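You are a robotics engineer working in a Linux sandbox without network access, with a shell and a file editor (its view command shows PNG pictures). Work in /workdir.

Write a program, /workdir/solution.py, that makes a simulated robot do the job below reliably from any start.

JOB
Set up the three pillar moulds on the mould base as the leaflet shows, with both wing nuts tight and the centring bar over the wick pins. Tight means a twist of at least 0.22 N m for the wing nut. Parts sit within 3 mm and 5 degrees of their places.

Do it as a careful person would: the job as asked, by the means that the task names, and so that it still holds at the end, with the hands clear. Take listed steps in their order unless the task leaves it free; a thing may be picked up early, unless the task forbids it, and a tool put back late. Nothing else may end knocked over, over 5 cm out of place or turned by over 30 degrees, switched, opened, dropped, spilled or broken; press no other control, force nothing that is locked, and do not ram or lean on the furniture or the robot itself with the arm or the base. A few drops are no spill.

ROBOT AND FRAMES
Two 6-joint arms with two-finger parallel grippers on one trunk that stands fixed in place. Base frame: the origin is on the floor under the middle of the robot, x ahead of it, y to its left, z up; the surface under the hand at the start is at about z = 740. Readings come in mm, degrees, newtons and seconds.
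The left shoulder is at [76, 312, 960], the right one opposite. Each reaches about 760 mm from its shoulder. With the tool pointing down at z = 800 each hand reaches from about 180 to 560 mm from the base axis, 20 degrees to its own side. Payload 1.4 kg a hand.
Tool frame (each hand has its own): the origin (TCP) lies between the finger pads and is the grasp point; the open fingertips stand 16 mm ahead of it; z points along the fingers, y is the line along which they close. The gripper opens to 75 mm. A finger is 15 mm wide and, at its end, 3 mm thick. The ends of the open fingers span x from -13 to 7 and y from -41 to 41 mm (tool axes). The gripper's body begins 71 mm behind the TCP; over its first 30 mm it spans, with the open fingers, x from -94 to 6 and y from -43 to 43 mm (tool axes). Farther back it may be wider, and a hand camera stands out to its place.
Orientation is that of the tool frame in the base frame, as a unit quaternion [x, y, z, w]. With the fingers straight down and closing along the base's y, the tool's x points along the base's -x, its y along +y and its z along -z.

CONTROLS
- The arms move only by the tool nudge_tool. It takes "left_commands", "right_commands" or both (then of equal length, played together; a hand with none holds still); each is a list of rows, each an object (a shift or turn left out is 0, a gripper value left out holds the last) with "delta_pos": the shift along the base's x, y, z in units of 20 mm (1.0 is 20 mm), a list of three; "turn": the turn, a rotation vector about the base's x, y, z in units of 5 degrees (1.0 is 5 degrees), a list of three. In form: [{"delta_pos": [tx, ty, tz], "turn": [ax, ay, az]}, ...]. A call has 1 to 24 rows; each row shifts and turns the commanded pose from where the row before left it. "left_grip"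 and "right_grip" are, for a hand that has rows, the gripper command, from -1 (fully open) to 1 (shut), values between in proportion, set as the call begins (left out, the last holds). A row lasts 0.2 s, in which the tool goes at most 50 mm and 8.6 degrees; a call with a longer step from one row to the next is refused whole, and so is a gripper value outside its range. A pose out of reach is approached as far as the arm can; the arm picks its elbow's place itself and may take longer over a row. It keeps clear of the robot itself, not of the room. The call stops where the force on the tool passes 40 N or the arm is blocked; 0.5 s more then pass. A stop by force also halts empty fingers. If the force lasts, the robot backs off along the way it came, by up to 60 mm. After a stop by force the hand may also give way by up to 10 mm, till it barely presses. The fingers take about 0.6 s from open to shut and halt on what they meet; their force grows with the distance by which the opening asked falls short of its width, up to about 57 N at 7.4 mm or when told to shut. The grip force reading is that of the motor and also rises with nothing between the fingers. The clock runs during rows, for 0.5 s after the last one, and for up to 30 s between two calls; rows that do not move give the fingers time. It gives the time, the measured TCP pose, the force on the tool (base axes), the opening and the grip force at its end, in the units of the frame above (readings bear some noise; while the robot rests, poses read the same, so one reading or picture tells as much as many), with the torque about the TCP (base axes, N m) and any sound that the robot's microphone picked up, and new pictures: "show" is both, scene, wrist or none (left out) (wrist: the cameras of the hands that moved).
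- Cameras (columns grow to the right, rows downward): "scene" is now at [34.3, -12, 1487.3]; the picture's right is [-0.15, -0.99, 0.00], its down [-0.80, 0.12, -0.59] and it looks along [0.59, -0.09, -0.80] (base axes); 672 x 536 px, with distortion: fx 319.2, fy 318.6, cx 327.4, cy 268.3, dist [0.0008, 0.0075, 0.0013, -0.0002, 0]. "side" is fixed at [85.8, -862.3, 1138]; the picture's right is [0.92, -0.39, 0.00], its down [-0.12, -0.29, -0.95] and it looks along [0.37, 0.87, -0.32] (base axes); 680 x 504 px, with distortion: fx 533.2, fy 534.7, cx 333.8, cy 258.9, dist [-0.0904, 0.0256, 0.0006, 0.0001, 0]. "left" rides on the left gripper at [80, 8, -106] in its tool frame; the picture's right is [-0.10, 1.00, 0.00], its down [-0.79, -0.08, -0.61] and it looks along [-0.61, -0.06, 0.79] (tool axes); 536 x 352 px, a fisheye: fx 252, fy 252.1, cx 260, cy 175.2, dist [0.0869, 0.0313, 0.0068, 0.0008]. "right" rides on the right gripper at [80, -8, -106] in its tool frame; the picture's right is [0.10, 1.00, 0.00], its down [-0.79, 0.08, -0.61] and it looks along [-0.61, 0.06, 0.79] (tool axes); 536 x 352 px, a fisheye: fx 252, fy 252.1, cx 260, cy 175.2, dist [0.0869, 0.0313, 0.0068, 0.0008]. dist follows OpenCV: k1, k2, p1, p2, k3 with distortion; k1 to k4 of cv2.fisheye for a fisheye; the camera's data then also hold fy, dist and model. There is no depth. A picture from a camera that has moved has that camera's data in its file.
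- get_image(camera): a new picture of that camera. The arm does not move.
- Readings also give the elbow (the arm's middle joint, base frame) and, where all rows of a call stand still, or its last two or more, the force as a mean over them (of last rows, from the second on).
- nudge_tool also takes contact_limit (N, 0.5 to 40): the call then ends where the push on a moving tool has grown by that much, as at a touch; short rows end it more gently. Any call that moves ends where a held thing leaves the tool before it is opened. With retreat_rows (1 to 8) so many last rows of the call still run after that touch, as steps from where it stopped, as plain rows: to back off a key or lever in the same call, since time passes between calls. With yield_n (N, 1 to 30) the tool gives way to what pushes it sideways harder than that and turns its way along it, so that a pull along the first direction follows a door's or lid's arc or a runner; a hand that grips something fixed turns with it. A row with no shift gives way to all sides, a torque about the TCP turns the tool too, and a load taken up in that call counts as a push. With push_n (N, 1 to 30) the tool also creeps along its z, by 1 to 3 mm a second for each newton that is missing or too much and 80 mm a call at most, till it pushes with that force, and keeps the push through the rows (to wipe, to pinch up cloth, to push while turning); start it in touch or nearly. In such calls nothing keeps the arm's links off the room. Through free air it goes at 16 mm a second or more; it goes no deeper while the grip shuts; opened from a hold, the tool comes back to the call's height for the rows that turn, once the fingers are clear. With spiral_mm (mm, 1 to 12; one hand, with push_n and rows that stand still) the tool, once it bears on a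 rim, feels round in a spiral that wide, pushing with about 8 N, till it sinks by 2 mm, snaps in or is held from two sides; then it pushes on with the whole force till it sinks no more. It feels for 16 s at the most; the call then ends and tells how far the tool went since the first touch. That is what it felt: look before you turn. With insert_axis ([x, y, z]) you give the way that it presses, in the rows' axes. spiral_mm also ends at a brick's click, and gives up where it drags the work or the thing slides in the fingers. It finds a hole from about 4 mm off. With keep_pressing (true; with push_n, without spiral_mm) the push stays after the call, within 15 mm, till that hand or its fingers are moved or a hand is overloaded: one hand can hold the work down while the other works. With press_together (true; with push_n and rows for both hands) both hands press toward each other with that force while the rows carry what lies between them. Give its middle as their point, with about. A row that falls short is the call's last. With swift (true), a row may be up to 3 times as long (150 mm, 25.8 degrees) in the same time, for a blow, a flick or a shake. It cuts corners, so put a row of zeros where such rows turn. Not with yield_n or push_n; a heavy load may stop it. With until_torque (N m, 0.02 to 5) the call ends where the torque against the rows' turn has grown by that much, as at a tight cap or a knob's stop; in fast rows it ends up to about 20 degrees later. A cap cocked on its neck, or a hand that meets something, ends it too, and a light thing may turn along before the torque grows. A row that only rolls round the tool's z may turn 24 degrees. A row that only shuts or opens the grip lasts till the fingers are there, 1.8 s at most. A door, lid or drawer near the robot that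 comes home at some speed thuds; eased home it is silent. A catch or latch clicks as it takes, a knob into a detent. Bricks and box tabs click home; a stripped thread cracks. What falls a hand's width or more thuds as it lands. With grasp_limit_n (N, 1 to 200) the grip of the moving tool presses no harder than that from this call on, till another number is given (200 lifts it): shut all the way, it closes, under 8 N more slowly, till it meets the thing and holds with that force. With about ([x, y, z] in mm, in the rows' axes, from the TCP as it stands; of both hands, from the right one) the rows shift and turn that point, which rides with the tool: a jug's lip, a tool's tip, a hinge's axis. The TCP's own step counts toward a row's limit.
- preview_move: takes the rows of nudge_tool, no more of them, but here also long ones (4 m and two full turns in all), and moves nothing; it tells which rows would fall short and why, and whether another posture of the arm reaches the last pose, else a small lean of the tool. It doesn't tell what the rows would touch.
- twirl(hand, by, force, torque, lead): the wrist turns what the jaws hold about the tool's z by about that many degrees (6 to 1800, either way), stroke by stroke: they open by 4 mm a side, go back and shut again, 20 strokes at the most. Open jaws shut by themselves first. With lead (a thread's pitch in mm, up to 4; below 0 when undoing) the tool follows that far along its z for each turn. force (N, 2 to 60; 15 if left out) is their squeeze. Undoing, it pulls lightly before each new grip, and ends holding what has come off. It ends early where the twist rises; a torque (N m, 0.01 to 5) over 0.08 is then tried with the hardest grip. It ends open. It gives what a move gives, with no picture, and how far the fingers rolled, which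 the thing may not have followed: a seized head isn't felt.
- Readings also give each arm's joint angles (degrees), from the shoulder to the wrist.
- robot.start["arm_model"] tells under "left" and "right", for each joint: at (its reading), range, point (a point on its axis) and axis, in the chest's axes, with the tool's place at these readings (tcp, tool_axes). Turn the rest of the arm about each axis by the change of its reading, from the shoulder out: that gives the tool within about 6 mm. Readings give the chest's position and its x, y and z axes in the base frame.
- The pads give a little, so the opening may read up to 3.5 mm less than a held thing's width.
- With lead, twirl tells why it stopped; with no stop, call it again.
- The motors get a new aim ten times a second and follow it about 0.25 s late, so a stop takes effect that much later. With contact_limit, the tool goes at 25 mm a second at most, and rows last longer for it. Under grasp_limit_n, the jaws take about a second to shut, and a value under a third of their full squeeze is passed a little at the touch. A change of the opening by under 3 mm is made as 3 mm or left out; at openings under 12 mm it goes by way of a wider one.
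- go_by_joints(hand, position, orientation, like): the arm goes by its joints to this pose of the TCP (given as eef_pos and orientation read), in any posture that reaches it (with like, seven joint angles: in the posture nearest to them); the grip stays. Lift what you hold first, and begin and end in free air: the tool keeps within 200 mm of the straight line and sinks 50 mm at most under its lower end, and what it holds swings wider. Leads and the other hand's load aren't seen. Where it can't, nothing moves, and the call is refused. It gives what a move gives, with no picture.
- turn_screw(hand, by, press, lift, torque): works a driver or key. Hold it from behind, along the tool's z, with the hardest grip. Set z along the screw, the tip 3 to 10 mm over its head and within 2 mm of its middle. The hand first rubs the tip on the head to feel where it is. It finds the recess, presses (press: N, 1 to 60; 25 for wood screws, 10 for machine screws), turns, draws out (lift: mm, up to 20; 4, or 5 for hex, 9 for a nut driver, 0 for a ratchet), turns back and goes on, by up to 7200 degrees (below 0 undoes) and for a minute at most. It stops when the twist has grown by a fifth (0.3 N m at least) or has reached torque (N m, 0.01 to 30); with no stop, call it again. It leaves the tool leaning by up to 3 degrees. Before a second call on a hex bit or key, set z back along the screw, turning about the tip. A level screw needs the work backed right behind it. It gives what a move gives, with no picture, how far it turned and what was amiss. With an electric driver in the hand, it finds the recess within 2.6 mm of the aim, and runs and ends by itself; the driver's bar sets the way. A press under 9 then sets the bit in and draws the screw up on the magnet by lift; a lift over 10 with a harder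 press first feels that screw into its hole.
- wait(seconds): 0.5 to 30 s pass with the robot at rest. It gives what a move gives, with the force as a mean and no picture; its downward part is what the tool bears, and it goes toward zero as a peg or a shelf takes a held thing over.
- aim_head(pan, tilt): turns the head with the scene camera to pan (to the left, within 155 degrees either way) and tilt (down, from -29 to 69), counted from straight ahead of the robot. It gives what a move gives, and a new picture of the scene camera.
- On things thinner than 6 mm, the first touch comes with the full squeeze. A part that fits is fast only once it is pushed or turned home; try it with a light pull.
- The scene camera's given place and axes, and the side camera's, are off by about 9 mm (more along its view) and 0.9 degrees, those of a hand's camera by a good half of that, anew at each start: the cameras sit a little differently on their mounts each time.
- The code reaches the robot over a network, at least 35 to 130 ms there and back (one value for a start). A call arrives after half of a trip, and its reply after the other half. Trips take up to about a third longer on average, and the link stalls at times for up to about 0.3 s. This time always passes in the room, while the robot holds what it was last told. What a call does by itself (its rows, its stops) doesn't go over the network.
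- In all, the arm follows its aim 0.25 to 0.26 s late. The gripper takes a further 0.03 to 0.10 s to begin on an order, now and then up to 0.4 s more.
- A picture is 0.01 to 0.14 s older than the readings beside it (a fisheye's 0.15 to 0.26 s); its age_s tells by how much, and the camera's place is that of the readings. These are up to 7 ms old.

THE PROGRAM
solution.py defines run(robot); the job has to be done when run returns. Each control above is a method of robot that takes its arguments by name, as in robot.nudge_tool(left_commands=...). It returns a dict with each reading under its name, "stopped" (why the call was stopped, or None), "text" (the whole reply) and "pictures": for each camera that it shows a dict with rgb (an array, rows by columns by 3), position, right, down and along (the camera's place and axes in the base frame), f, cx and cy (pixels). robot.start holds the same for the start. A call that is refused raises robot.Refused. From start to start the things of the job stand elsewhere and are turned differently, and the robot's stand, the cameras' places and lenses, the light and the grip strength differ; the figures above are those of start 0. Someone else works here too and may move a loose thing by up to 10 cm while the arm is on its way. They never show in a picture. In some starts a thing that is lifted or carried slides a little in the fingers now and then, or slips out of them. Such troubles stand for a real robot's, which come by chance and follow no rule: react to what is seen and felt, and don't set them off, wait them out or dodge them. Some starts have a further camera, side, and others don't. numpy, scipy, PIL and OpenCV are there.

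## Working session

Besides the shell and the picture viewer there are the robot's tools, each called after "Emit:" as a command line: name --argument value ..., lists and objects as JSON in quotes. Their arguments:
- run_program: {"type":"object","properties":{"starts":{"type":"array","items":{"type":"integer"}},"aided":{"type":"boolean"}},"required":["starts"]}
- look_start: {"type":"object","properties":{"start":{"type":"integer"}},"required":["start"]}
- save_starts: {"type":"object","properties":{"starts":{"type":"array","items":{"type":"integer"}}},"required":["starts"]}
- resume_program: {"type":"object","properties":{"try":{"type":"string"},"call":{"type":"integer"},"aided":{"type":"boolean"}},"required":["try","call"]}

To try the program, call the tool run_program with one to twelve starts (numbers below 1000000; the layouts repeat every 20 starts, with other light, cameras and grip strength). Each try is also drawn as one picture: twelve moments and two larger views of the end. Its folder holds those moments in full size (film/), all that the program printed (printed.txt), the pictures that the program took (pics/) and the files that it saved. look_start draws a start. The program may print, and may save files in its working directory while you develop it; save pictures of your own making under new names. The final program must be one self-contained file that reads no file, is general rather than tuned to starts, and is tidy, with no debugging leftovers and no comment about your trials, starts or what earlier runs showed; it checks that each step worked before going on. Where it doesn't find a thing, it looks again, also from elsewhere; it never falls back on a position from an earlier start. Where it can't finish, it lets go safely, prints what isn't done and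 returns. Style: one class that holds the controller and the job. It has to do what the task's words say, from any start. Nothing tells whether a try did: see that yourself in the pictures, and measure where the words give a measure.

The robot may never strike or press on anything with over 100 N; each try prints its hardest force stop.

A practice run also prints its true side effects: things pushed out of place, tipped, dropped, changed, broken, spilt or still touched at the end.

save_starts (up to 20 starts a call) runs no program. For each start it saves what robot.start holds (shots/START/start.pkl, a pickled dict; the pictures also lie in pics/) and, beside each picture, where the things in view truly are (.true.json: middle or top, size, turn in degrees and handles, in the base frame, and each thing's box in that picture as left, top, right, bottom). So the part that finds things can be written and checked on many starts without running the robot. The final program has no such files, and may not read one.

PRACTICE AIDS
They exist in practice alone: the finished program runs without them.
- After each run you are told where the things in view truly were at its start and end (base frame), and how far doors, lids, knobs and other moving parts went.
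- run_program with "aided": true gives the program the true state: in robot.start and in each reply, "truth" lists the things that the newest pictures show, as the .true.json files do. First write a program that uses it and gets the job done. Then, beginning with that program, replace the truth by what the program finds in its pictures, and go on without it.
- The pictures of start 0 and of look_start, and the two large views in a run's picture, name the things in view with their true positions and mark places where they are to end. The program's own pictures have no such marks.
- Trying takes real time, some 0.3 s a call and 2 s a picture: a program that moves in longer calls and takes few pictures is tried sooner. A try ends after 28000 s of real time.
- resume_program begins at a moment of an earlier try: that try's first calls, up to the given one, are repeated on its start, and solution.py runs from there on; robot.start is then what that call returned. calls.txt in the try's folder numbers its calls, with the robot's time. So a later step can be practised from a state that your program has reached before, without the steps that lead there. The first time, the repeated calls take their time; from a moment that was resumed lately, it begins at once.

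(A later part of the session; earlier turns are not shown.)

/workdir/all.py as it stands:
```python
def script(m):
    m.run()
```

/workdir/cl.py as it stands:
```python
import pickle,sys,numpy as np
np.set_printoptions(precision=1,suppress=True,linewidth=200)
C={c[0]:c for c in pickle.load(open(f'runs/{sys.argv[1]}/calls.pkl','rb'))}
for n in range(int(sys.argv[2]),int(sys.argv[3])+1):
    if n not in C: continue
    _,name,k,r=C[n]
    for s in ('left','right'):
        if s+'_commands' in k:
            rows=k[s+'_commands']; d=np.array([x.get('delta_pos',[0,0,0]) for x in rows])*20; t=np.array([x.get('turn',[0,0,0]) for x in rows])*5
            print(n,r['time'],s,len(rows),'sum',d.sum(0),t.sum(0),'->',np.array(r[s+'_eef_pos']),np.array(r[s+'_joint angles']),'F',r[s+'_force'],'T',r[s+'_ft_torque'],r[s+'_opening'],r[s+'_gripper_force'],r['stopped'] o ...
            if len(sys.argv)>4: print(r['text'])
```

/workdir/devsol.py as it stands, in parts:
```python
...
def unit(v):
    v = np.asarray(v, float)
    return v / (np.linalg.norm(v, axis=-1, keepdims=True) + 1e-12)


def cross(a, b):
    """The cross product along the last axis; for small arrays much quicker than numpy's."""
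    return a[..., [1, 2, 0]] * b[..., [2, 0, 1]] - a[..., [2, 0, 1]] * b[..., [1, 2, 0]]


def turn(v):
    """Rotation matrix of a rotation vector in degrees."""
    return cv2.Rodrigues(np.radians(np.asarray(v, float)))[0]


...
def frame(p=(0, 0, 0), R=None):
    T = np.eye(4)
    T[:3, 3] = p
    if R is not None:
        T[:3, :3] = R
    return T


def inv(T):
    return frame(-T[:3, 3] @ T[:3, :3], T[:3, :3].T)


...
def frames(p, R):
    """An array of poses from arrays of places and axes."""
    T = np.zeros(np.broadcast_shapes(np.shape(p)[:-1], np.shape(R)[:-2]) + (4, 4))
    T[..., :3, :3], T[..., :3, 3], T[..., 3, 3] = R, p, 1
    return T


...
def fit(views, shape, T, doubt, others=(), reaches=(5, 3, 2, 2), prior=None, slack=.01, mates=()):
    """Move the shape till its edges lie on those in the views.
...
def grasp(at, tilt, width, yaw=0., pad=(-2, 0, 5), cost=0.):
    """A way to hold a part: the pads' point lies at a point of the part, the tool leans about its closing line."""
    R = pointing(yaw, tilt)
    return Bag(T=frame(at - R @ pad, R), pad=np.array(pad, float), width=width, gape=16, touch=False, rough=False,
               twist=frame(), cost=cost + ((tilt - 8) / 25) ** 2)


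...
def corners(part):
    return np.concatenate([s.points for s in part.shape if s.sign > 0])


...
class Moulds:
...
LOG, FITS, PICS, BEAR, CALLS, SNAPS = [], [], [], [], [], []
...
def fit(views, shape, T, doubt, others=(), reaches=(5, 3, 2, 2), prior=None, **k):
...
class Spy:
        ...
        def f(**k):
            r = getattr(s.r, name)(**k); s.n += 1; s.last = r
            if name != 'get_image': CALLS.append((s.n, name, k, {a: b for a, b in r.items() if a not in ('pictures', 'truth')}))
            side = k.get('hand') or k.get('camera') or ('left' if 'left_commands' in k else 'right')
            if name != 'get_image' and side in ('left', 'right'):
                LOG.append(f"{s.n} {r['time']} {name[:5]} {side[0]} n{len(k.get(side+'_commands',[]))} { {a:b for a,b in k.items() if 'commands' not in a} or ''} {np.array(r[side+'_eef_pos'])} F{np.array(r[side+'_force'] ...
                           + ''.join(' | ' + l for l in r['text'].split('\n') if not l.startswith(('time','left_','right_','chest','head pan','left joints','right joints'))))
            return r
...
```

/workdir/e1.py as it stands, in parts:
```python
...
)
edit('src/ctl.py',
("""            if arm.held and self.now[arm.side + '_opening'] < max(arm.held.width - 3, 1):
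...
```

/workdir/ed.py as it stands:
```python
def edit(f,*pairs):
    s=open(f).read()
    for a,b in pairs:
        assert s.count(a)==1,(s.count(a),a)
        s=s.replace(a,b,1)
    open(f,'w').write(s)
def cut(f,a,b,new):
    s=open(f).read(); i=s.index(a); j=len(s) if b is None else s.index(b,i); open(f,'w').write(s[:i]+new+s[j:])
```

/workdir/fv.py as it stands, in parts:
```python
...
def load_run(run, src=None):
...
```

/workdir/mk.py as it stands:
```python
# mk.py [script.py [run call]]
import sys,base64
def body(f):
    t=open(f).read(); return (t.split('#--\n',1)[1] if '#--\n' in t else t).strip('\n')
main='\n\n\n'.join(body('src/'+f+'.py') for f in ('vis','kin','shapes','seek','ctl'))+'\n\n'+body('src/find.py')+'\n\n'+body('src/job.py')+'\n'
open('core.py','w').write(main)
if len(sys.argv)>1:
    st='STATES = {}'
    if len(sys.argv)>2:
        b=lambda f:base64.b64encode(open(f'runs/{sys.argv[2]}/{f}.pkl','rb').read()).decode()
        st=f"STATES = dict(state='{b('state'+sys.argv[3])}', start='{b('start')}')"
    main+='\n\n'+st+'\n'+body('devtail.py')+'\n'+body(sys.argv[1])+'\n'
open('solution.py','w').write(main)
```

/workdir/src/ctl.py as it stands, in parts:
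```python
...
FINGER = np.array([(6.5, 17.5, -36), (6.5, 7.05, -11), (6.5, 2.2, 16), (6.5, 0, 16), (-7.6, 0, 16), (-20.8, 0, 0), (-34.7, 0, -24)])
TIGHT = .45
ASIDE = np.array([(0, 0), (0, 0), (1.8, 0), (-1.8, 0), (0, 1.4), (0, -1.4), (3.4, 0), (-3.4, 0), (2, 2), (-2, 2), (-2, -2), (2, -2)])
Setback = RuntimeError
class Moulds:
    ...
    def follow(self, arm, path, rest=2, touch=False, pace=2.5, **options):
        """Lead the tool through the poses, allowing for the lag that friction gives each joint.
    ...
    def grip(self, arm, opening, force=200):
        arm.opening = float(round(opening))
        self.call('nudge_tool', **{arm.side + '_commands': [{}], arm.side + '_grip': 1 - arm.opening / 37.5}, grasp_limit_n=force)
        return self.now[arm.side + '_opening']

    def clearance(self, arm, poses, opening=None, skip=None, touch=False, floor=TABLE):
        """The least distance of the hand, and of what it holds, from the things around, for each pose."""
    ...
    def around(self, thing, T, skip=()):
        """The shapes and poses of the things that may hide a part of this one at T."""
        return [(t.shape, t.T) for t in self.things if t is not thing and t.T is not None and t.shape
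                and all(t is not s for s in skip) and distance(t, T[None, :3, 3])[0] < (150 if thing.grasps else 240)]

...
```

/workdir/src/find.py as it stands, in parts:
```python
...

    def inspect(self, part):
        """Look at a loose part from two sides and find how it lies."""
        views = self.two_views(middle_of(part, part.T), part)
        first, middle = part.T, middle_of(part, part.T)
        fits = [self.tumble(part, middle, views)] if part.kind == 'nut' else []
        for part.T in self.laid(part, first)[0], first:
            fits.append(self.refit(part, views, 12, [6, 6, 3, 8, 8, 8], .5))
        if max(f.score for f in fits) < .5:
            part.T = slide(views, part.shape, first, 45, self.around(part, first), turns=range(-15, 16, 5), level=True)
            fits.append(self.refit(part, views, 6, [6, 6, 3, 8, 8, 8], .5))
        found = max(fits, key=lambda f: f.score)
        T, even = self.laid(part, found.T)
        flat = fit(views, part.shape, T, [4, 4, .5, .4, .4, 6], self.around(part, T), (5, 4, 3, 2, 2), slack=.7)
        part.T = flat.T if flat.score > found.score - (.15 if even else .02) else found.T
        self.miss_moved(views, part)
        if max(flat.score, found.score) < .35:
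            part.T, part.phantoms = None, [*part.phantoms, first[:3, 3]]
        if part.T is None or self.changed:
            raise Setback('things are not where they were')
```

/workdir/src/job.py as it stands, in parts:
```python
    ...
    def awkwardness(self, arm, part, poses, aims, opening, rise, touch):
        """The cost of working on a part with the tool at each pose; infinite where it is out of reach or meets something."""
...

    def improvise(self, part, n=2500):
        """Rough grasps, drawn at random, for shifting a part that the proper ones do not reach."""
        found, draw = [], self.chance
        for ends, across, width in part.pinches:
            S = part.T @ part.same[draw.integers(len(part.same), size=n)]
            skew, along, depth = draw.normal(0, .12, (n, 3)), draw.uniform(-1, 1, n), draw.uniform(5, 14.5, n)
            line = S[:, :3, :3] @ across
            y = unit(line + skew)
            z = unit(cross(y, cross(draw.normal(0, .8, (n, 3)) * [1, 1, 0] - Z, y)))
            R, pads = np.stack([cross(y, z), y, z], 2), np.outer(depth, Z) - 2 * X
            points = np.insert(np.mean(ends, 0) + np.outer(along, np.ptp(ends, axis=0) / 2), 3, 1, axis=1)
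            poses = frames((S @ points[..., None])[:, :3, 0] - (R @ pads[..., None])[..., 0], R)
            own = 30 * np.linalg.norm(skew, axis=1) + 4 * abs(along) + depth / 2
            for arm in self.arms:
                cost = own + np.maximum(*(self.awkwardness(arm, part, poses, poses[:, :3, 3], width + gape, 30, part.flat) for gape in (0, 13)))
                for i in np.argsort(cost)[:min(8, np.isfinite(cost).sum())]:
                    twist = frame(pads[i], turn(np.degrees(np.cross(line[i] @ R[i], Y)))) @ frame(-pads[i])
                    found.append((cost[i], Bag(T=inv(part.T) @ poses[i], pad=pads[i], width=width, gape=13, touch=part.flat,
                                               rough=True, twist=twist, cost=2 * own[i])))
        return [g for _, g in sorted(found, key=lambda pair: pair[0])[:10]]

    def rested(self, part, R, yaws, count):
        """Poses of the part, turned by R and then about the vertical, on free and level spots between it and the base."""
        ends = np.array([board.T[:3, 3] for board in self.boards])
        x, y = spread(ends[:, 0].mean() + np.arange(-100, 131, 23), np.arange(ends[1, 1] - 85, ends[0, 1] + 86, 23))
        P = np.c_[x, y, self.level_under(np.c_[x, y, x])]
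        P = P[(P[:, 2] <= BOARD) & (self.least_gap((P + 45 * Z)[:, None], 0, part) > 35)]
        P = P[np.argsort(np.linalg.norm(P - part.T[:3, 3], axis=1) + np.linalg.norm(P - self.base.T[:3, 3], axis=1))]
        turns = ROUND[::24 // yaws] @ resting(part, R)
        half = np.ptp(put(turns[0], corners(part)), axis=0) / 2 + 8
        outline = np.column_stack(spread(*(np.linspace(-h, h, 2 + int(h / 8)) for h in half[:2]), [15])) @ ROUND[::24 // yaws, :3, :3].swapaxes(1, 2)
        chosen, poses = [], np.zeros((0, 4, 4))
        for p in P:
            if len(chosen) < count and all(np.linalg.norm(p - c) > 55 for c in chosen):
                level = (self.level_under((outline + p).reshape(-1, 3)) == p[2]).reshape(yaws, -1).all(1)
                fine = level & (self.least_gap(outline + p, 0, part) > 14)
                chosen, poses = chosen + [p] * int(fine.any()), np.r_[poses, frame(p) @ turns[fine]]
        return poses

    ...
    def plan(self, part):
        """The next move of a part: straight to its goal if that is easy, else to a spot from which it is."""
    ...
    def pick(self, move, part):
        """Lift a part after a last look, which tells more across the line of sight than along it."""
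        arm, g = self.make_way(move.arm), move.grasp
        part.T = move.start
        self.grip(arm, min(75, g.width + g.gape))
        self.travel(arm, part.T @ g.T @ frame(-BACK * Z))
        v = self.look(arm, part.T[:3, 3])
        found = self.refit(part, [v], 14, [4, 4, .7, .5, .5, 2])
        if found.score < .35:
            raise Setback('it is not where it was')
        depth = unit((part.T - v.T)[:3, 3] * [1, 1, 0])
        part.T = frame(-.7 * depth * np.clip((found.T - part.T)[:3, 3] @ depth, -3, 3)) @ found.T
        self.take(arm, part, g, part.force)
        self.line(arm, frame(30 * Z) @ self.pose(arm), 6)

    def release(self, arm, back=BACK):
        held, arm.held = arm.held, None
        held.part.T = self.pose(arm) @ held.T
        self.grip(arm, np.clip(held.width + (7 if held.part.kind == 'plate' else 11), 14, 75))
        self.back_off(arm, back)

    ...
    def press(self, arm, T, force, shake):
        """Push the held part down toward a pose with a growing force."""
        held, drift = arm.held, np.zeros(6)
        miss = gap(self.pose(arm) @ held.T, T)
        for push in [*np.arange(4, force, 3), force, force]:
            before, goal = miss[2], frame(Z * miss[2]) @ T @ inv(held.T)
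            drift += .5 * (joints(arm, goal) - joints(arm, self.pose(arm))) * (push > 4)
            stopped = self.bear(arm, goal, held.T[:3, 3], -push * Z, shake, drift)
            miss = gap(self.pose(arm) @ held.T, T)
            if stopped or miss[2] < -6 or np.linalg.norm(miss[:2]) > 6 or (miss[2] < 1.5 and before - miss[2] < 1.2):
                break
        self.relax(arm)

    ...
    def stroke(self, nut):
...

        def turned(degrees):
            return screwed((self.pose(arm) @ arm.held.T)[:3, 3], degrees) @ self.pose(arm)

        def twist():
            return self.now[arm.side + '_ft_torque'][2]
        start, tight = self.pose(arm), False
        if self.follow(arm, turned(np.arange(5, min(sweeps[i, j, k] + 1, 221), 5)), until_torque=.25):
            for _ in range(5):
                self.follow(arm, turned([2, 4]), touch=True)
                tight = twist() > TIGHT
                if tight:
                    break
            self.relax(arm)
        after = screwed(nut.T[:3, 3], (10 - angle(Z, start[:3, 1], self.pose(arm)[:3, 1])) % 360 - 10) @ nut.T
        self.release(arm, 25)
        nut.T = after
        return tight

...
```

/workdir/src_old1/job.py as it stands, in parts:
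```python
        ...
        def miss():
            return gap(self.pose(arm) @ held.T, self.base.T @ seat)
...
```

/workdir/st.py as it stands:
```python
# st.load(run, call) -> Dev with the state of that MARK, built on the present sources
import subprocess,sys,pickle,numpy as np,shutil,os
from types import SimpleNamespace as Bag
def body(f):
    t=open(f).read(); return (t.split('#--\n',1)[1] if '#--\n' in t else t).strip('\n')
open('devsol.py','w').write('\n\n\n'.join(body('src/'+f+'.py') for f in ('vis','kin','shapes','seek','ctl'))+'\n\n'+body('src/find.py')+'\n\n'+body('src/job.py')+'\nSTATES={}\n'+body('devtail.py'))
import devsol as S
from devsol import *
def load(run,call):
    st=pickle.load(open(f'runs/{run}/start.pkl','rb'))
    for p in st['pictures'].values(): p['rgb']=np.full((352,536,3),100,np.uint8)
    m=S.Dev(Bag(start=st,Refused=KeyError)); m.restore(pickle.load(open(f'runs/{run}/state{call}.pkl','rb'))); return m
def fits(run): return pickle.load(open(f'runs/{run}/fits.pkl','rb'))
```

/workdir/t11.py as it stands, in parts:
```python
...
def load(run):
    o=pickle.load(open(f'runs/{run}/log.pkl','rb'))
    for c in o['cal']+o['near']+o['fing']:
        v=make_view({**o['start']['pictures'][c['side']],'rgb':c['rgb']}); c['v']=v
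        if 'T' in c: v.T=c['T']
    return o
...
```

```bash
cd /workdir; cat > tq.py <<'E'
import pickle,sys,glob,numpy as np
for d in sorted(sum((glob.glob(f'runs/{a}*') for a in sys.argv[1:]),[])):
    try: C=pickle.load(open(d+'/calls.pkl','rb'))
    except Exception: continue
    for i,(n,name,k,r) in enumerate(C):
        if 'until_torque' in k and r['stopped']:
            s='left' if 'left_commands' in k else 'right'; out=[]
            for n2,name2,k2,r2 in C[i:i+9]:
                if any('_grip' in a for a in k2): break
                if name2!='wait': out.append(f"{r2[s+'_ft_torque'][2]:.2f}/{r2[s+'_opening']:.0f}")
            from scipy.spatial.transform import Rotation
            R=Rotation.from_quat(r[s+'_orientation']).as_matrix()
            print(d[5:],n,s[0],'tilt',int(np.degrees(np.arccos(-R[2,2]))),r['stopped'][:18],'F',r[s+'_gripper_force'],' '.join(out))
E
python tq.py 036 040 044; tail -30 runs/044_start19/printed.txt | cut -c1-250
```

```text
036_start10 1320 r tilt 20 stopped in row 9 ( F 51.6 -0.05/38 0.27/38 0.35/38 0.47/38 -0.06/38
036_start10 1473 r tilt 19 stopped in row 9 ( F 52.3 -0.12/38 0.28/38 0.34/38 0.40/38 0.49/38 -0.03/38
036_start12 1069 r tilt 15 stopped in row 5 ( F 55.6 -0.08/38 0.25/38 0.28/38 0.42/38 0.34/38 0.47/38 0.03/38
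036_start12 1328 r tilt 33 stopped in row 16  F 55.6 -0.11/38 0.15/38 0.26/38 0.30/38 0.29/38 0.34/38 -0.19/38
036_start12 1347 r tilt 35 stopped in row 3 ( F 56.1 -0.03/13 0.28/13 0.40/13 0.32/13 0.51/13 0.15/13
036_start3 1497 r tilt 31 stopped in row 10  F 59.2 -0.10/38 0.21/38 0.20/38 0.25/38 0.33/38 0.43/38 -0.03/38
036_start3 1515 r tilt 34 stopped in row 3 ( F 59.1 0.01/13 0.26/13 0.29/13 0.33/13 0.49/13 0.18/13
036_start3 1669 r tilt 9 stopped in row 8 ( F 58.3 -0.06/38 0.30/38 0.37/38 0.46/38 -0.02/38
036_start5 1111 r tilt 16 stopped in row 10  F 55.3 -0.07/38 0.27/38 0.29/38 0.36/38 0.46/38 -0.03/38
036_start5 1259 r tilt 12 stopped in row 8 ( F 55.1 -0.08/38 0.25/38 0.30/38 0.38/38 0.48/38 -0.04/38
040_start17 1309 r tilt 0 stopped in row 14  F 58.0 -0.11/38 0.26/38 0.33/38 0.43/38 0.46/38 -0.03/38
040_start17 1330 l tilt 52 stopped in row 3 ( F 58.3 0.02/2
040_start3 1348 r tilt 33 stopped in row 13  F 59.1 -0.11/38 0.21/38 0.30/38 0.23/38 0.36/38 0.32/38 -0.05/38
040_start3 1367 r tilt 33 stopped in row 3 ( F 58.6 -0.01/13 0.25/13 0.35/13 0.31/13 0.51/13 0.18/13
040_start3 1525 r tilt 6 stopped in row 3 ( F 58.8 -0.07/13 0.23/13 0.36/14 0.39/14 0.40/14 0.36/14 0.01/14
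040_start3 1542 r tilt 6 stopped in row 3 ( F 58.5 0.01/13 0.35/14 0.35/14 0.34/14 0.30/14 0.48/14 0.16/14
040_start7 1054 r tilt 15 stopped in row 4 ( F 54.1 -0.11/13 0.28/13 0.30/13 0.35/13 0.36/13 0.27/14 0.06/14
040_start7 1073 r tilt 16 stopped in row 5 ( F 54.3 -0.04/14 0.34/14 0.41/14 0.50/14 0.13/14
040_start7 1224 r tilt 9 stopped in row 12  F 53.6 -0.08/38 0.28/38 0.29/38 0.34/38 0.42/38 0.46/38 -0.04/38
040_start9 1116 r tilt 15 stopped in row 6 ( F 56.9 -0.07/13 0.29/13 0.32/13 0.37/13 0.35/13 0.34/13 0.04/13
040_start9 1135 r tilt 15 stopped in row 5 ( F 57.1 0.00/14 0.44/14 0.44/14 0.55/14 0.07/14
040_start9 1285 r tilt 0 stopped in row 13  F 56.9 -0.11/38 0.31/38 0.32/38 0.40/38 0.44/38 0.54/38 -0.02/38
044_start0 1007 r tilt 13 stopped in row 13  F 57.4 -0.03/13 0.34/13 0.36/13 0.36/13 0.37/13 0.25/13 -0.35/13
044_start0 1027 r tilt 16 stopped in row 3 ( F 57.3 -0.11/13 0.30/13 0.39/13 0.41/13 0.37/13 0.38/13 0.04/13
044_start0 1046 r tilt 17 stopped in row 3 ( F 57.3 -0.23/13 0.26/13 0.30/13 0.58/13 -0.01/13
044_start0 1203 r tilt 2 stopped in row 12  F 56.8 -0.12/38 0.29/38 0.32/38 0.38/38 0.47/38 0.01/38
044_start1 934 r tilt 15 stopped in row 11  F 55.7 -0.12/38 0.27/38 0.35/38 0.37/38 0.45/38 0.49/38 -0.02/38
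044_start1 1089 r tilt 1 stopped in row 13  F 56.3 -0.06/38 0.26/38 0.31/38 0.36/38 0.45/38 0.57/38 -0.01/38
044_start11 1323 r tilt 14 stopped in row 13  F 60.4 -0.02/13 0.25/12 0.35/13 0.36/13 0.39/13 0.42/13 0.04/13
044_start11 1342 r tilt 14 stopped in row 3 ( F 60.0 -0.04/13 0.32/13 0.41/13 0.41/13 0.38/13 0.36/13 0.08/13
044_start11 1362 r tilt 13 stopped in row 3 ( F 60.2 -0.14/13 0.31/13 0.49/14 0.01/13
044_start11 1515 r tilt 2 stopped in row 11  F 60.0 -0.06/38 0.22/38 0.34/38 0.37/38 0.45/38 0.55/38 -0.02/38
044_start15 1103 r tilt 1 stopped in row 13  F 49.7 -0.09/38 0.31/38 0.33/38 0.39/38 0.54/38 -0.07/38
044_start15 1153 r tilt 37 stopped in row 14  F 50.2 0.05/38 0.03/38 0.04/38 0.10/38 0.10/38 0.14/38
044_start15 1395 r tilt 15 stopped in row 9 ( F 50.3 -0.05/38 0.25/38 0.35/38 0.41/38 0.46/38 -0.11/38
044_start19 1068 l tilt 11 stopped in row 10  F 51.2 -0.16/38 0.22/38 0.32/38 0.31/38 0.40/38 0.25/38 -0.09/38
044_start19 1086 l tilt 13 stopped in row 2 ( F 50.6 -0.20/38 0.30/38 0.34/38 0.25/38 0.15/37 -0.02/3 0.03/0
044_start19 1111 l tilt 14 stopped in row 8 ( F 51.0 -0.09/38 0.26/38 0.29/38 0.37/38 0.39/38 0.45/38 -0.06/38
044_start19 1128 l tilt 0 stopped in row 3 ( F 51.4 -0.25/38 0.28/38 0.42/38 0.49/38 -0.25/38
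044_start19 1428 l tilt 38 stopped in row 5 ( F 50.9 0.05/3
044_start19 1448 l tilt 38 stopped in row 3 ( F 51.3 -0.06/13 0.26/13 0.30/13 0.24/13 0.31/14 0.44/14 0.12/14
044_start19 1467 l tilt 38 stopped in row 3 ( F 51.5 -0.06/14 0.42/14 0.51/14 0.24/14
small seal: things are not where they were
wing nut: it slipped out of the fingers
wing nut: it has turned in the fingers
The moulds are set up.
calls 1531 real 4733 cpu 121
```

```bash
cd /workdir; cat > tq2.py <<'E'
import pickle,sys,glob,numpy as np
for d in sorted(sum((glob.glob(f'runs/{a}*') for a in sys.argv[1:]),[])):
    try: C=pickle.load(open(d+'/calls.pkl','rb'))
    except Exception: continue
    out=[]
    for i,(n,name,k,r) in enumerate(C):
        if 'until_torque' in k and not r['stopped']:
            s='left' if 'left_commands' in k else 'right'; out.append(f"{s[0]}{r[s+'_ft_torque'][2]:.2f}")
    print(d[5:],' '.join(out))
E
python tq2.py 044 040_start7; python cl.py 044_start19 1085 1093 | cut -c1-260;  python cl.py 044_start1 933 941 | cut -c1-260; ls runs/044_start19
```

```text
040_start7 r0.04 r0.03 r0.07 r0.04 r0.06 r0.07 r0.09 r0.03 r0.12 r0.03 r0.10 r0.03 r0.06 r0.07 r0.09 r0.03 r0.05 r0.05 r0.07 r0.12 r0.04 r0.02 r0.02 r0.00 r0.00 r0.04 r0.03 r0.06 r0.07 r0.02 r0.07 r0.06 r0.08 r0.07 r0.06 r0.08 r0.07 r0.06 r0.04 r0.01
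044_start0 r0.08 r0.07 r0.08 r0.03 r0.06 r0.02 r0.09 r0.00 r0.05 r0.03 r0.04 r0.04 r0.09 r0.04 r0.04 r0.06 r0.07 r0.05 r0.09 r0.05 r0.00 r0.05 r0.03 r0.07 r0.04 r0.08 r0.02 r0.04 r0.05 r0.02 r0.03 r0.05 r0.07 r0.05 r0.03 r0.07 r0.02 r0.05 r0.03
044_start1 r0.10 r0.03 r0.04 r-0.04 r0.04 r0.02 r0.08 r0.02 r0.07 r0.06 r0.05 r0.04 r0.05 r0.00 r0.03 r0.06 r0.10 r0.04 r0.08 r0.07 r0.07 r0.05 r0.04 r-0.01 r0.04 r0.01 r0.08 r0.05 r0.02 r0.05 r0.07 r0.07 r0.09 r0.06 r0.06 r0.00 r0.07 r0.03 r0.08 r0.04
044_start11 r0.05 r0.04 r0.06 r0.07 r0.03 r0.01 r0.04 r0.07 r0.04 r0.05 r0.08 r0.04 r0.00 r0.07 r0.11 r0.03 r0.04 r0.00 r0.04 r0.01 r0.04 r0.02 r0.08 r0.01 r0.01 r0.06 r0.05 r0.02 r0.06 r0.06 r0.08 r0.06 r0.04 r0.04 r0.09 r0.05 r0.10 r0.05 r0.05 r0.05
044_start15 r0.07 r-0.02 r0.03 r0.02 r0.03 r0.04 r0.09 r0.07 r0.11 r0.03 r0.05 r0.04 r0.08 r0.01 r0.09 r-0.04 r0.09 r0.06 r0.03 r0.01 r0.07 r0.07 r0.05 r0.08 r0.07 r0.08 r0.07 r0.08 r0.02 r0.03 r0.01 r0.04 r0.05 r0.04 r0.04 r0.07 r0.05 r0.04 r0.03 r0.08 r0.06 r0.02 r0.03 r0.00 r0.07 r0.03 r0.02 r0.03 r0.07 r0.01
044_start19 l0.08 l0.07 l0.03 l0.07 l0.07 l0.06 l0.04 l0.08 l0.03 l0.03 l0.05 l0.01 l0.04 l0.04 l0.06 l0.04 l0.09 l0.05 l0.07 l0.10 l0.06 l0.07 l0.01 l0.08 l0.06 l0.02 l0.09 l0.07 l0.04 l0.07 l0.04 l0.03 l0.07 l0.04 l0.04 l0.07 l0.07 l0.03 l0.08 l0.03 l0.06 l0.05 l0.09 l0.00 l0.07 l0.05 l0.06 l0.06 l0.03 l-0.01 l0.01 l0.06 l0.03 l0.05 l0.05 l0.03 l0.06 l0.02 l0.13 l0.16
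044_start2 
1085 1849.7 left 1 sum [0 0 0] [0 0 0] -> [334.7  60.9 873.8] [30.6 35.4  0.  85.9 65.7 79.  51.6] F [1.1, 0.8, 1.0] T [0.29, 0.09, -0.04] 37.6 51.7 
1086 1850.7 left 24 sum [0.4 1.3 1.7] [  -0.2   -3.5 -120.1] -> [336.   61.2 874.2] [30.8 36.3  0.  84.3 67.  79.4 50.1] F [4.2, -1.6, 2.3] T [0.13, 0.07, -0.2] 37.6 50.6 stopped in row 2 (left hand): the torque grew by the amount asked; the commanded pose is 
1088 1853.3 left 4 sum [-0.6  0.3 -1.2] [ 0.3  0.1 -4.3] -> [335.1  60.7 873.8] [31.  36.8  0.  83.7 67.6 79.5 49.6] F [-1.9, 1.4, 0.4] T [-0.01, 0.02, 0.3] 37.6 50.3 
1089 1854.8 left 4 sum [ 0.  0. -0.] [-0.  -0.1 -4. ] -> [335.7  61.  873.9] [31.3 38.   0.  81.7 69.1 79.8 46.8] F [-0.3, -0.7, 1.0] T [0.21, 0.13, 0.34] 37.6 50.3 
1090 1856.2 left 4 sum [ 0.1  0.  -0. ] [ 0.  -0.1 -4. ] -> [336.4  60.8 873.9] [32.  39.1  0.  79.7 70.3 80.8 42.8] F [-1.1, 0.0, -0.3] T [0.04, 0.05, 0.25] 37.6 49.4 
1091 1857.6 left 4 sum [ 0.1  0.  -0. ] [-0.  -0.1 -4. ] -> [336.6  60.5 873.8] [32.7 39.7  0.  78.5 70.8 81.5 38.5] F [-0.6, 0.9, 0.4] T [0.08, 0.02, 0.15] 37.2 47.3 
1092 1859.1 left 4 sum [ 0.  0. -0.] [-0.  -0.1 -4. ] -> [353.4  59.8 873.5] [33.2 40.3  0.  76.2 69.2 84.4 33.8] F [5.4, -0.6, 0.5] T [-0.06, -0.11, -0.02] 2.7 51.2 stopped in row 4 (left hand): the held thing left the tool; the commanded pose is now the meas
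933 1513.5 right 1 sum [0 0 0] [0 0 0] -> [ 468.7 -160.5  873.2] [ 17.8  37.8   0.   77.5  59.3  74.3 -62.3] F [-0.3, -1.0, 1.4] T [0.01, 0.2, 0.01] 37.7 55.5 
934 1516.7 right 24 sum [2.7 2.8 0.8] [  -2.7    2.7 -120.3] -> [ 467.4 -157.7  873. ] [ 18.1  34.7   0.   82.9  48.5  83.5 -13.6] F [0.1, 0.0, -0.6] T [0.18, 0.25, -0.12] 37.7 55.7 stopped in row 11 (right hand): the torque grew by the amount asked; the comma
936 1519.2 right 4 sum [0.4 0.3 1.3] [-0.1 -0.3 -4.2] -> [ 467.7 -158.3  873.1] [ 18.1  34.5   0.   83.2  48.1  83.9 -12.1] F [1.2, 0.2, 1.3] T [0.21, 0.13, 0.27] 37.7 56.3 
937 1520.5 right 4 sum [-0.3  0.1  0. ] [-0.  0. -4.] -> [ 467.6 -157.6  873. ] [18.2 34.5  0.  83.2 48.  85.  -8.4] F [-0.2, -0.9, -1.8] T [0.21, 0.06, 0.35] 37.7 55.9 
938 1521.9 right 4 sum [ 0.   0.9 -0.1] [-0.   0.1 -3.9] -> [ 467.8 -157.7  873. ] [18.1 34.5  0.  83.3 47.7 85.8 -5. ] F [0.3, -1.1, -1.3] T [0.06, 0.03, 0.37] 37.7 55.4 
939 1523.3 right 4 sum [ 0.1  0.6 -0. ] [-0.  0. -4.] -> [ 467.8 -157.3  873. ] [18.2 34.3  0.  83.6 47.4 86.8 -1.6] F [1.4, -1.5, -1.5] T [0.14, 0.13, 0.45] 37.7 55.3 
940 1524.7 right 4 sum [ 0.2  0.2 -0. ] [-0. -0. -4.] -> [ 467.7 -157.   873.1] [18.3 34.3  0.  83.6 47.3 87.7  1.8] F [-0.6, -2.4, -1.9] T [0.15, 0.01, 0.49] 37.7 55.6 
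941 1525.9 right 3 sum [-0.5 -1.  -1.3] [0.  0.3 4.4] -> [ 467.7 -157.   873. ] [18.3 34.3  0.  83.6 47.3 87.6  1.6] F [0.0, 0.0, -0.8] T [0.12, 0.02, -0.02] 37.7 56.4 
calls.pkl
calls.txt
film
film.png
fits.pkl
log.txt
picnums.pkl
pics
printed.txt
snaps.pkl
solution.py
start.pkl
state101.pkl
state1136.pkl
state1474.pkl
state1529.pkl
state176.pkl
state216.pkl
state303.pkl
state353.pkl
state426.pkl
state474.pkl
state524.pkl
state599.pkl
state687.pkl
state732.pkl
state834.pkl
state937.pkl
```

```bash
cd /workdir; grep -B62 'SEAT medium wick pin' runs/044_start19/log.txt | grep -v 'fit#' | head -44 | cut -c1-170
```

```text
386 663.1 nudge l n3  [439.1  78.1 840.4] F[ 0.6 -0.5  0.3] o2.7 
>> hover [-0.1  0.4 19.8  0.2 -0.1  0. ] [0.6, -0.5, 0.3]
387 665.0 nudge l n6  [438.8  79.3 836.2] F[ 2.1 -0.6  5. ] o2.7 
388 666.8 nudge l n6  [439.2  80.1 835.9] F[ 2.9 -2.   8.6] o2.7 
389 668.6 nudge l n6  [438.4  80.  835.1] F[-0.5 -0.3 12.6] o2.7 
>> lower [-0.7  1.1 14.5 -0.2 -0.5  0.2] [-0.5, -0.3, 12.6]
390 671.9 nudge l n13  [438.3  78.8 836.3] F[-0.2  0.7  5.9] o2.7 
391 675.1 nudge l n13  [438.5  78.9 835.9] F[-0.1  0.2  7.6] o2.7 
392 678.4 nudge l n13  [438.2  78.8 835.5] F[-0.9 -0.1  9. ] o2.7 
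393 681.6 nudge l n13  [438.   78.7 835. ] F[-0.5 -0.2 13.3] o2.7 
394 684.9 nudge l n13  [437.9  78.5 834.2] F[-2.1  1.3 15.6] o2.7 
395 688.1 nudge l n13  [438.1  78.7 833.7] F[-1.1  0.5 18.6] o2.7 
396 691.3 nudge l n13  [438.   79.  833.2] F[-0.4  0.4 21.8] o2.7 
397 694.6 nudge l n13  [438.7  78.5 833.1] F[-0.6 -0.6 22.1] o2.7 
398 695.8 nudge l n3  [439.6  79.  836.5] F[ 2.8 -2.9  2.1] o2.7 
>> press [ 0.3  0.5 15.9  0.1 -0.3  0. ] [2.8, -2.9, 2.1]
399 697.0 wait r n0 {'seconds': 0.5} [ 117.3 -399.   990.5] F[ 0.6 -0.5  0. ] o74.9 
>> PUSH False [ 0.6  0.8 15.9  0.1 -0.2  0.1] [1.1, -0.8, 1.2]
>>   is ([442.0, 78.0, 826.0], 149.0, 2)
401 698.5 nudge l n3  [435.7  80.4 838.4] F[ 0.4  0.5 -0.1] o2.7 
402 699.7 nudge l n3  [441.   76.2 843.1] F[ 0.3 -0.3  0.2] o2.7 
403 701.0 nudge l n3  [439.5  76.3 842.9] F[-0.9  0.3 -0.4] o2.7 
404 702.2 nudge l n3  [439.   77.7 843. ] F[-2.3  1.8 -0.1] o2.7 
>> hover [-0.3 -0.2 22.5  0.2  0.1 -0.1] [-2.3, 1.8, -0.1]
405 703.3 wait r n0 {'seconds': 0.5} [ 117.3 -399.   990.5] F[ 0.5  0.2 -0.6] o74.9 
407 704.9 nudge l n3  [439.2  77.9 841.2] F[-0.3  0.3  1.3] o2.7 
408 706.1 nudge l n3  [439.3  78.4 840.5] F[-1.   0.4  0.9] o2.7 
409 707.4 nudge l n3  [440.1  77.7 839.9] F[0.4 0.2 0.2] o2.7 
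410 708.6 nudge l n3  [439.8  78.7 839.1] F[0.1 0.5 0. ] o2.7 
>> hover [-0.   0.2 18.6  0.  -0.   0.1] [0.1, 0.5, 0.0]
411 710.4 nudge l n6  [440.5  77.8 834.3] F[ 1.7 -1.5  3.5] o2.7 
412 712.1 nudge l n5  [440.1  76.9 833.2] F[ 0.4 -1.1  5.6] o2.7 
413 713.7 nudge l n5  [439.9  76.5 831.9] F[ 2.1 -2.2  8.6] o2.7 
414 715.4 nudge l n5  [440.   76.7 829.7] F[-3.1  0.6  9.6] o2.7 
415 716.8 nudge l n4  [440.   76.7 829.3] F[-0.3  0.3 11.7] o2.7 
416 718.2 nudge l n4  [439.6  76.5 823.1] F[-1.1  0.1 10. ] o2.7 
417 719.7 nudge l n4  [439.5  76.3 818.8] F[ 0.7 -0.5 10.4] o2.7 
>> lower [ 0.7 -0.8 -1.7  0.  -0.  -0.1] [0.7, -0.5, 10.4]
418 722.9 nudge l n13  [439.6  76.5 819.6] F[-1.4 -0.1  4.2] o2.7 
419 724.2 nudge l n3  [440.2  77.  820.5] F[ 0.2 -1.3  0.6] o2.7 
>> press [ 0.9 -1.  -0.  -0.1 -0.   0. ] [0.2, -1.3, 0.6]
420 725.3 wait r n0 {'seconds': 0.5} [ 117.3 -399.   990.5] F[0.3 0.3 0.2] o74.9 
>> PUSH True [ 0.6 -1.9 -0.4 -0.1 -0.  -0.2] [0.0, 0.2, 0.4]
>>   is ([442.0, 75.0, 810.0], 149.0, 2)
```

```bash
cd /workdir; cp -r src src_old8; cat > e7.py <<'E'
from ed import *
edit('src/job.py',
("""        self.grip(arm, np.clip(held.width + (7 if held.part.kind == 'plate' else 11), 14, 75))""",
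 """        self.grip(arm, np.clip(max(held.width, held.grasp.width - 1) + (7 if held.part.kind == 'plate' else 11), 14, 75))"""),
("""(miss[2] < 1.5 and before - miss[2] < 1.2):""", """(miss[2] < 1.5 and before - miss[2] < 1.2 and push > .7 * force):"""),
("""            for _ in range(5):
                self.follow(arm, turned([2, 4]), touch=True)
                tight = twist() > TIGHT
                if tight:
                    break
""","""            twists = []
            for _ in range(5):
                self.follow(arm, turned([2, 4]), touch=True)
                twists.append(self.now[arm.side + '_ft_torque'][2])
                tight = twists[-1] > TIGHT
                if tight or twists[-1] < max(twists) - .08:
                    break
"""),
("""
        def twist():
            return self.now[arm.side + '_ft_torque'][2]
""",""),
("""        if found.score < .35:
            raise Setback('it is not where it was')
""","""        if found.score < .35 or self.slid(part, [v], found) is not found:
            raise Setback('it is not where it was')
"""))
cut('src/job.py',"    def improvise(","    def rested(",'''    def drafts(self, part, n):
        """Tool poses drawn at random, with their pads' points and closing lines: pinches from any side, and the proper grasps askew."""
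        draw = self.chance
        for ends, across, width in part.pinches:
            S = part.T @ part.same[draw.integers(len(part.same), size=n)]
            skew, along, depth = draw.normal(0, .12, (n, 3)), draw.uniform(-1, 1, n), draw.uniform(5, 14.5, n)
            line = S[:, :3, :3] @ across
            y = unit(line + skew)
            z = unit(cross(y, cross(draw.normal(0, .8, (n, 3)) * [1, 1, 0] - Z, y)))
            R, pads = np.stack([cross(y, z), y, z], 2), np.outer(depth, Z) - 2 * X
            points = np.insert(np.mean(ends, 0) + np.outer(along, np.ptp(ends, axis=0) / 2), 3, 1, axis=1)
            poses = frames((S @ points[..., None])[:, :3, 0] - (R @ pads[..., None])[..., 0], R)
            yield poses, pads, line, width, part.flat, 30 * np.linalg.norm(skew, axis=1) + 4 * abs(along) + depth / 2
        for g in part.grasps:
            skew = draw.normal(0, [11, 5, 8], (n // 5, 3))
            S = part.T @ part.same[draw.integers(len(part.same), size=len(skew))] @ g.T
            poses = S @ frames(g.pad, Rotation.from_rotvec(skew, degrees=True).as_matrix()) @ frame(-g.pad)
            yield poses, g.pad + 0 * skew, S[:, :3, 1], g.width, g.touch, np.linalg.norm(skew, axis=1) / 3 + g.cost / 2

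    def improvise(self, part):
        """Rough grasps for shifting a part that the proper ones do not reach."""
        found = []
        for poses, pads, line, width, touch, own in self.drafts(part, 2500):
            for arm in self.arms:
                cost = own + np.maximum(*(self.awkwardness(arm, part, poses, poses[:, :3, 3], width + gape, 30, touch) for gape in (0, 13)))
                for i in np.argsort(cost)[:min(8, np.isfinite(cost).sum())]:
                    twist = frame(pads[i], turn(np.degrees(np.cross(line[i] @ poses[i, :3, :3], Y)))) @ frame(-pads[i])
                    found.append((cost[i], Bag(T=inv(part.T) @ poses[i], pad=pads[i], width=width, gape=13, touch=touch,
                                               rough=True, twist=twist, cost=2 * own[i])))
        return [g for _, g in sorted(found, key=lambda pair: pair[0])[:10]]

''')
edit('src/ctl.py',("TIGHT = .45","TIGHT = .42"))
edit('src/find.py',
("""    def inspect(self, part):""",'''    def slid(self, part, views, found):
        """The better fit, if there is one, of a long part that has been slid along itself and so matches a wrong fit in most edges."""
        length = max((found.T[:3, :3] * np.ptp(corners(part), axis=0)).T * [1, 1, 0], key=np.linalg.norm)
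        if np.linalg.norm(length) < 70:
            return found
        others = self.around(part, found.T)
        rival = max((fit(views, part.shape, frame(s * unit(length)) @ found.T, [3] * 6, others, (5, 3, 2), slack=.5)
                     for s in range(-104, 105, 6) if abs(s) > 7), key=lambda f: (f.score - .4) * f.seen)
        better = rival.score > found.score + .08 and rival.seen > .6 * found.seen and np.linalg.norm((rival.T - found.T)[:3, 3]) > 6
        return rival if better else found

    def inspect(self, part):'''),
("""        found = max(fits, key=lambda f: f.score)
        T, even""","""        found = self.slid(part, views, max(fits, key=lambda f: f.score))
        T, even"""))
E
python e7.py; cat > w4.py <<'E'
import sys,time; args=sys.argv[1:]
from st import *
for a in args:
    run,call,k=a.split(':'); m=load(run,int(call)); p=m.parts[int(k)]
    F=[f for f in fits(run) if f['name']==p.name and f['views'] and f['views'][0][0]>int(call)]
    F=[f for f in F if f['views'][0][0]==F[0]['views'][0][0]]; p.T=max(F,key=lambda f:f['score'])['T']
    for k in range(2):
        t=time.time()
        try: mv=m.plan(p); print(LOG[-1], time.time()-t, 'free',m.clearance(mv.arm,np.array([mv.start@mv.grasp.T,mv.start@mv.grasp.T@frame(-45*Z)]),mv.grasp.width+13,p), mv.grasp.cost)
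        except Setback as e: print(e)
E
python w4.py 044_start2:228:2 044_start11:221:2 044_start15:221:2
```

```text
>> PLAN small seal right cost 3.0 final False grasp rough3/16 [596.1  41.8 746.1] [479.1 100.9 749. ] tilts 33 51 0 7.292964458465576 free [ 8.2 29.6] 6.467844637658105
>> PLAN small seal right cost 2.8 final False grasp rough3/16 [596.1  41.8 746.1] [479.1 100.9 749. ] tilts 35 52 0 7.437481880187988 free [ 7.2 24.5] 9.913588218257948
>> PLAN small seal left cost 12.0 final False grasp rough3/16 [601.5 146.6 744.7] [518.7 -40.1 740. ] tilts 27 39 0 3.929497718811035 free [3.5 7.6] 4.901961526677679
>> PLAN small seal left cost 13.1 final False grasp rough3/16 [601.5 146.6 744.7] [518.7 -40.1 740. ] tilts 31 43 0 6.554549694061279 free [3.3 5.3] 10.144637347752907
>> PLAN small seal left cost 23.6 final False grasp rough3/16 [584.6  94.7 745.2] [ 397.8 -205.5  740. ] tilts 32 46 0 2.784775733947754 free [5.1 1. ] 8.247827716559302
>> PLAN small seal left cost 29.6 final False grasp rough3/16 [584.6  94.7 745.2] [ 397.8 -205.5  740. ] tilts 31 46 0 2.8505194187164307 free [3.8 7.3] 13.701638539760934
```

```bash
cd /workdir; cat > sl.py <<'E'
import sys,time; args=sys.argv[1:]
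import fv
from st import *
import st
for run in args:
    _,m0,F,view=fv.load_run(run,'devsol.py'); m=_.Moulds(Bag(start=m0.robot.start)); shape=lambda n:next(t.shape for t in m.things if t.name==n); seen=set(); cnt=0
    for i,f in enumerate(F):
        d=np.ravel(f['doubt']).tolist()
        if f['name'] in ('centring bar','clamp plate') or 'tube' in f['name']:
            if d in ([4,4,.7,.5,.5,2],[6,6,3,8,8,8]):
                key=(f['name'],f['views'][0][0])
                if key in seen: continue
                seen.add(key); f=max((g for g in F[i:i+8] if g['name']==f['name'] and g['views'][0][0]==key[1] and np.ravel(g['doubt']).tolist()==d),key=lambda g:g['score'])
                if 'tube' in f['name'] and abs(f['T'][2,2])>.8: continue
                cnt+=1
                if cnt>12: break
                vs=[view(*v) for v in f['views']]
                for v,fr in zip(vs,f['free']): v.free=np.unpackbits(fr).reshape(v.free.shape)
                part=next(t for t in m.things if t.name==f['name']); m.around=lambda *a:[(shape(k),at) for k,at in f['others'] if k!='?']
                found=Bag(T=f['T'],score=f['score'],seen=f['seen']); t=time.time(); n=len(_.FITS); r=m.slid(part,vs,found)
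                b=max(_.FITS[n:] or [dict(score=0,seen=0,T=f['T'])],key=lambda g:(g['score']-.4)*g['seen'])
                print(run,key,len(vs),'%.2f %d'%(found.score,found.seen),'rival %.2f %d'%(b['score'],b['seen']),np.linalg.norm((b['T']-f['T'])[:3,3]).round(),'SLID' if r is not found else '','%.1fs'%(time.time()-t))
E
python sl.py 044_start1 044_start0 044_start11 044_start15 044_start19
```

```text
044_start1 ('clamp plate', 573) 2 0.80 2630 rival 0.47 2651 8.0  0.7s
044_start1 ('clamp plate', 580) 1 0.82 1684 rival 0.51 1658 7.0  0.4s
044_start1 ('centring bar', 1102) 2 0.85 1294 rival 0.72 1285 11.0  0.4s
044_start1 ('centring bar', 1109) 1 0.51 486 rival 0.84 420 60.0 SLID 0.2s
044_start1 ('centring bar', 1228) 2 0.52 1443 rival 0.85 1435 60.0 SLID 0.5s
044_start1 ('centring bar', 1235) 1 0.56 754 rival 0.79 543 55.0 SLID 0.2s
044_start1 ('centring bar', 1356) 2 0.53 1302 rival 0.85 1325 61.0 SLID 0.5s
044_start1 ('centring bar', 1363) 1 0.56 607 rival 0.89 594 60.0 SLID 0.2s
044_start1 ('centring bar', 1476) 2 0.51 1443 rival 0.84 1454 60.0 SLID 0.5s
044_start1 ('centring bar', 1483) 1 0.56 756 rival 0.85 551 60.0 SLID 0.2s
044_start1 ('centring bar', 1605) 2 0.52 1419 rival 0.85 1137 50.0 SLID 0.4s
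044_start1 ('centring bar', 1612) 1 0.63 593 rival 0.81 474 45.0 SLID 0.2s
044_start0 ('medium tube', 475) 2 0.68 720 rival 0.50 751 3.0  0.3s
044_start0 ('medium tube', 482) 1 0.66 370 rival 0.40 370 9.0  0.2s
044_start0 ('small tube', 523) 2 0.70 689 rival 0.46 621 7.0  0.3s
044_start0 ('small tube', 530) 1 0.68 334 rival 0.56 374 3.0  0.3s
044_start0 ('clamp plate', 599) 2 0.78 2408 rival 0.53 2448 7.0  0.9s
044_start0 ('clamp plate', 638) 2 0.85 2613 rival 0.57 2667 9.0  0.8s
044_start0 ('clamp plate', 645) 1 0.83 1718 rival 0.53 1668 8.0  0.5s
044_start0 ('centring bar', 1215) 2 0.64 1347 rival 0.55 1250 11.0  0.5s
044_start0 ('centring bar', 1222) 1 0.60 478 rival 0.48 452 11.0  0.2s
044_start11 ('medium tube', 631) 2 0.70 779 rival 0.41 709 7.0  0.4s
044_start11 ('medium tube', 638) 1 0.66 419 rival 0.54 457 1.0  0.3s
044_start11 ('small tube', 723) 2 0.57 802 rival 0.37 763 15.0  0.3s
044_start11 ('small tube', 733) 1 0.54 263 rival 0.68 257 3.0  0.2s
044_start11 ('clamp plate', 801) 2 0.81 2533 rival 0.49 2506 9.0  0.8s
044_start11 ('clamp plate', 808) 1 0.82 1597 rival 0.51 1584 7.0  0.4s
044_start11 ('centring bar', 1528) 2 0.74 1361 rival 0.61 1344 10.0  0.4s
044_start11 ('centring bar', 1535) 1 0.70 548 rival 0.67 510 69.0  0.2s
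044_start15 ('small tube', 611) 2 0.69 689 rival 0.45 680 10.0  0.3s
044_start15 ('small tube', 619) 1 0.48 373 rival 0.56 84 80.0  0.1s
044_start15 ('small tube', 664) 2 0.71 678 rival 0.44 662 9.0  0.3s
044_start15 ('small tube', 672) 1 0.47 371 rival 0.71 191 81.0  0.1s
044_start15 ('small tube', 694) 2 0.70 685 rival 0.44 668 7.0  0.4s
044_start15 ('small tube', 701) 1 0.47 344 rival 0.23 94 94.0  0.2s
044_start15 ('clamp plate', 743) 2 0.74 2621 rival 0.45 2580 9.0  0.8s
044_start15 ('clamp plate', 751) 1 0.81 1646 rival 0.51 1616 7.0  0.4s
044_start15 ('centring bar', 1407) 2 0.72 898 rival 0.58 945 10.0  0.5s
044_start15 ('centring bar', 1414) 1 0.52 312 rival 0.51 287 5.0  0.2s
044_start15 ('centring bar', 1437) 2 0.76 1246 rival 0.68 1244 7.0  0.5s
044_start15 ('centring bar', 1446) 1 0.56 485 rival 0.44 468 7.0  0.2s
044_start19 ('medium tube', 527) 2 0.57 885 rival 0.41 834 8.0  0.3s
044_start19 ('medium tube', 534) 1 0.58 323 rival 0.74 318 2.0  0.2s
044_start19 ('small tube', 602) 2 0.72 696 rival 0.50 686 8.0  0.4s
044_start19 ('small tube', 609) 1 0.43 227 rival 0.58 235 11.0 SLID 0.2s
044_start19 ('clamp plate', 691) 2 0.74 2918 rival 0.45 2881 9.0  0.8s
044_start19 ('clamp plate', 698) 1 0.89 1015 rival 0.54 945 64.0  0.4s
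044_start19 ('centring bar', 1478) 2 0.74 1312 rival 0.61 1333 9.0  0.5s
044_start19 ('centring bar', 1485) 1 0.74 484 rival 0.60 453 9.0  0.2s
```

```bash
cd /workdir; cat > e7.py <<'E'
from ed import *
edit('src/find.py',
("""        better = rival.score > found.score + .08 and rival.seen > .6 * found.seen and np.linalg.norm((rival.T - found.T)[:3, 3]) > 6
        return rival if better else found
""","""        better = (rival.score - .4) * rival.seen > max(found.score - .3, .1) * found.seen
        return rival if better and np.linalg.norm((rival.T - found.T)[:3, 3]) > 12 else found
"""))
E
python e7.py; python sl.py 044_start1 044_start15 044_start19 | grep -c SLID;  python sl.py 044_start15 044_start19 | grep -c SLID; python mk.py all.py; (python dry.py 2 11 15 > o1.txt 2>&1 &) ; python dry.py 4 8 13; sleep 5; cat o1.txt
```

```text
9
0
[ WARN:0@0.259] global loadsave.cpp:275 findDecoder imread_('/workdir/runs/030_start2/pics/000_scene.png'): can't open/read file: check file path/integrity
Traceback (most recent call last):
  File "/workdir/dry.py", line 50, in <module>
    LOG.clear(); D=load(i); f=Fake(D); m=Dry(f); m.D=D; t=time.time(); m.run()
                   ~~~~^^^
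  File "/workdir/data.py", line 15, in load
    for c,p in st['pictures'].items(): p['rgb']=cv2.imread(f'{d}/pics/000_{c}.png')[...,::-1].copy()
                                                ~~~~~~~~~~~~~~~~~~~~~~~~~~~~~~~~~~~^^^^^^^^^^
TypeError: 'NoneType' object is not subscriptable
[ WARN:0@0.279] global loadsave.cpp:275 findDecoder imread_('/workdir/runs/030_start4/pics/000_scene.png'): can't open/read file: check file path/integrity
Traceback (most recent call last):
  File "/workdir/dry.py", line 50, in <module>
    LOG.clear(); D=load(i); f=Fake(D); m=Dry(f); m.D=D; t=time.time(); m.run()
                   ~~~~^^^
  File "/workdir/data.py", line 15, in load
    for c,p in st['pictures'].items(): p['rgb']=cv2.imread(f'{d}/pics/000_{c}.png')[...,::-1].copy()
                                                ~~~~~~~~~~~~~~~~~~~~~~~~~~~~~~~~~~~^^^^^^^^^^
TypeError: 'NoneType' object is not subscriptable
```

```bash
cd /workdir; cat data.py; ls shots | head -30 | tr '\n' ' '; ls shots/2 shots/2/pics
```

```text
# offline access to the calibration runs 030/031
import sys,glob,os,pickle,importlib.util,base64
sys.path.insert(0,'/workdir/src')
import numpy as np, cv2
np.set_printoptions(precision=1,suppress=True,linewidth=200)
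def rundir(i): return glob.glob(f'/workdir/runs/03[01]_start{i}')[0]
def files(d):
    fs=sorted((f for f in glob.glob(f'{d}/pics/*.png') if not os.path.basename(f).startswith('000') and 'scene' not in f and 'side' not in f),key=lambda f:int(os.path.basename(f).split('_')[0]))
    return fs
def load(i):
    d=rundir(i); P=lambda n:pickle.load(open(f'{d}/{n}.pkl','rb'))
    snaps=P('snaps')
    for s,f in zip(snaps,files(d)): s['rgb']=cv2.imread(f)[...,::-1].copy()
    st=P('start')
    for c,p in st['pictures'].items(): p['rgb']=cv2.imread(f'{d}/pics/000_{c}.png')[...,::-1].copy()
    tr={}
    for L in [P('scene')['truth']]+[s['truth'] for s in snaps]:
        for t in L or []: tr[t['name'],tuple(t['centre'])]=t
    return dict(start=st,scene=P('scene'),scene2=P('scene2'),snaps=snaps,state=pickle.load(open(glob.glob(f'{d}/state*.pkl')[0],'rb')),truth=list(tr.values()))
0 1 10 11 12 13 14 15 16 17 18 19 2 3 4 5 6 7 8 9 shots/2:
pics
start.pkl

shots/2/pics:
000_left.json
000_left.png
000_left.true.json
000_right.json
000_right.png
000_right.true.json
000_scene.json
000_scene.png
000_scene.true.json
000_side.json
000_side.png
000_side.true.json
```

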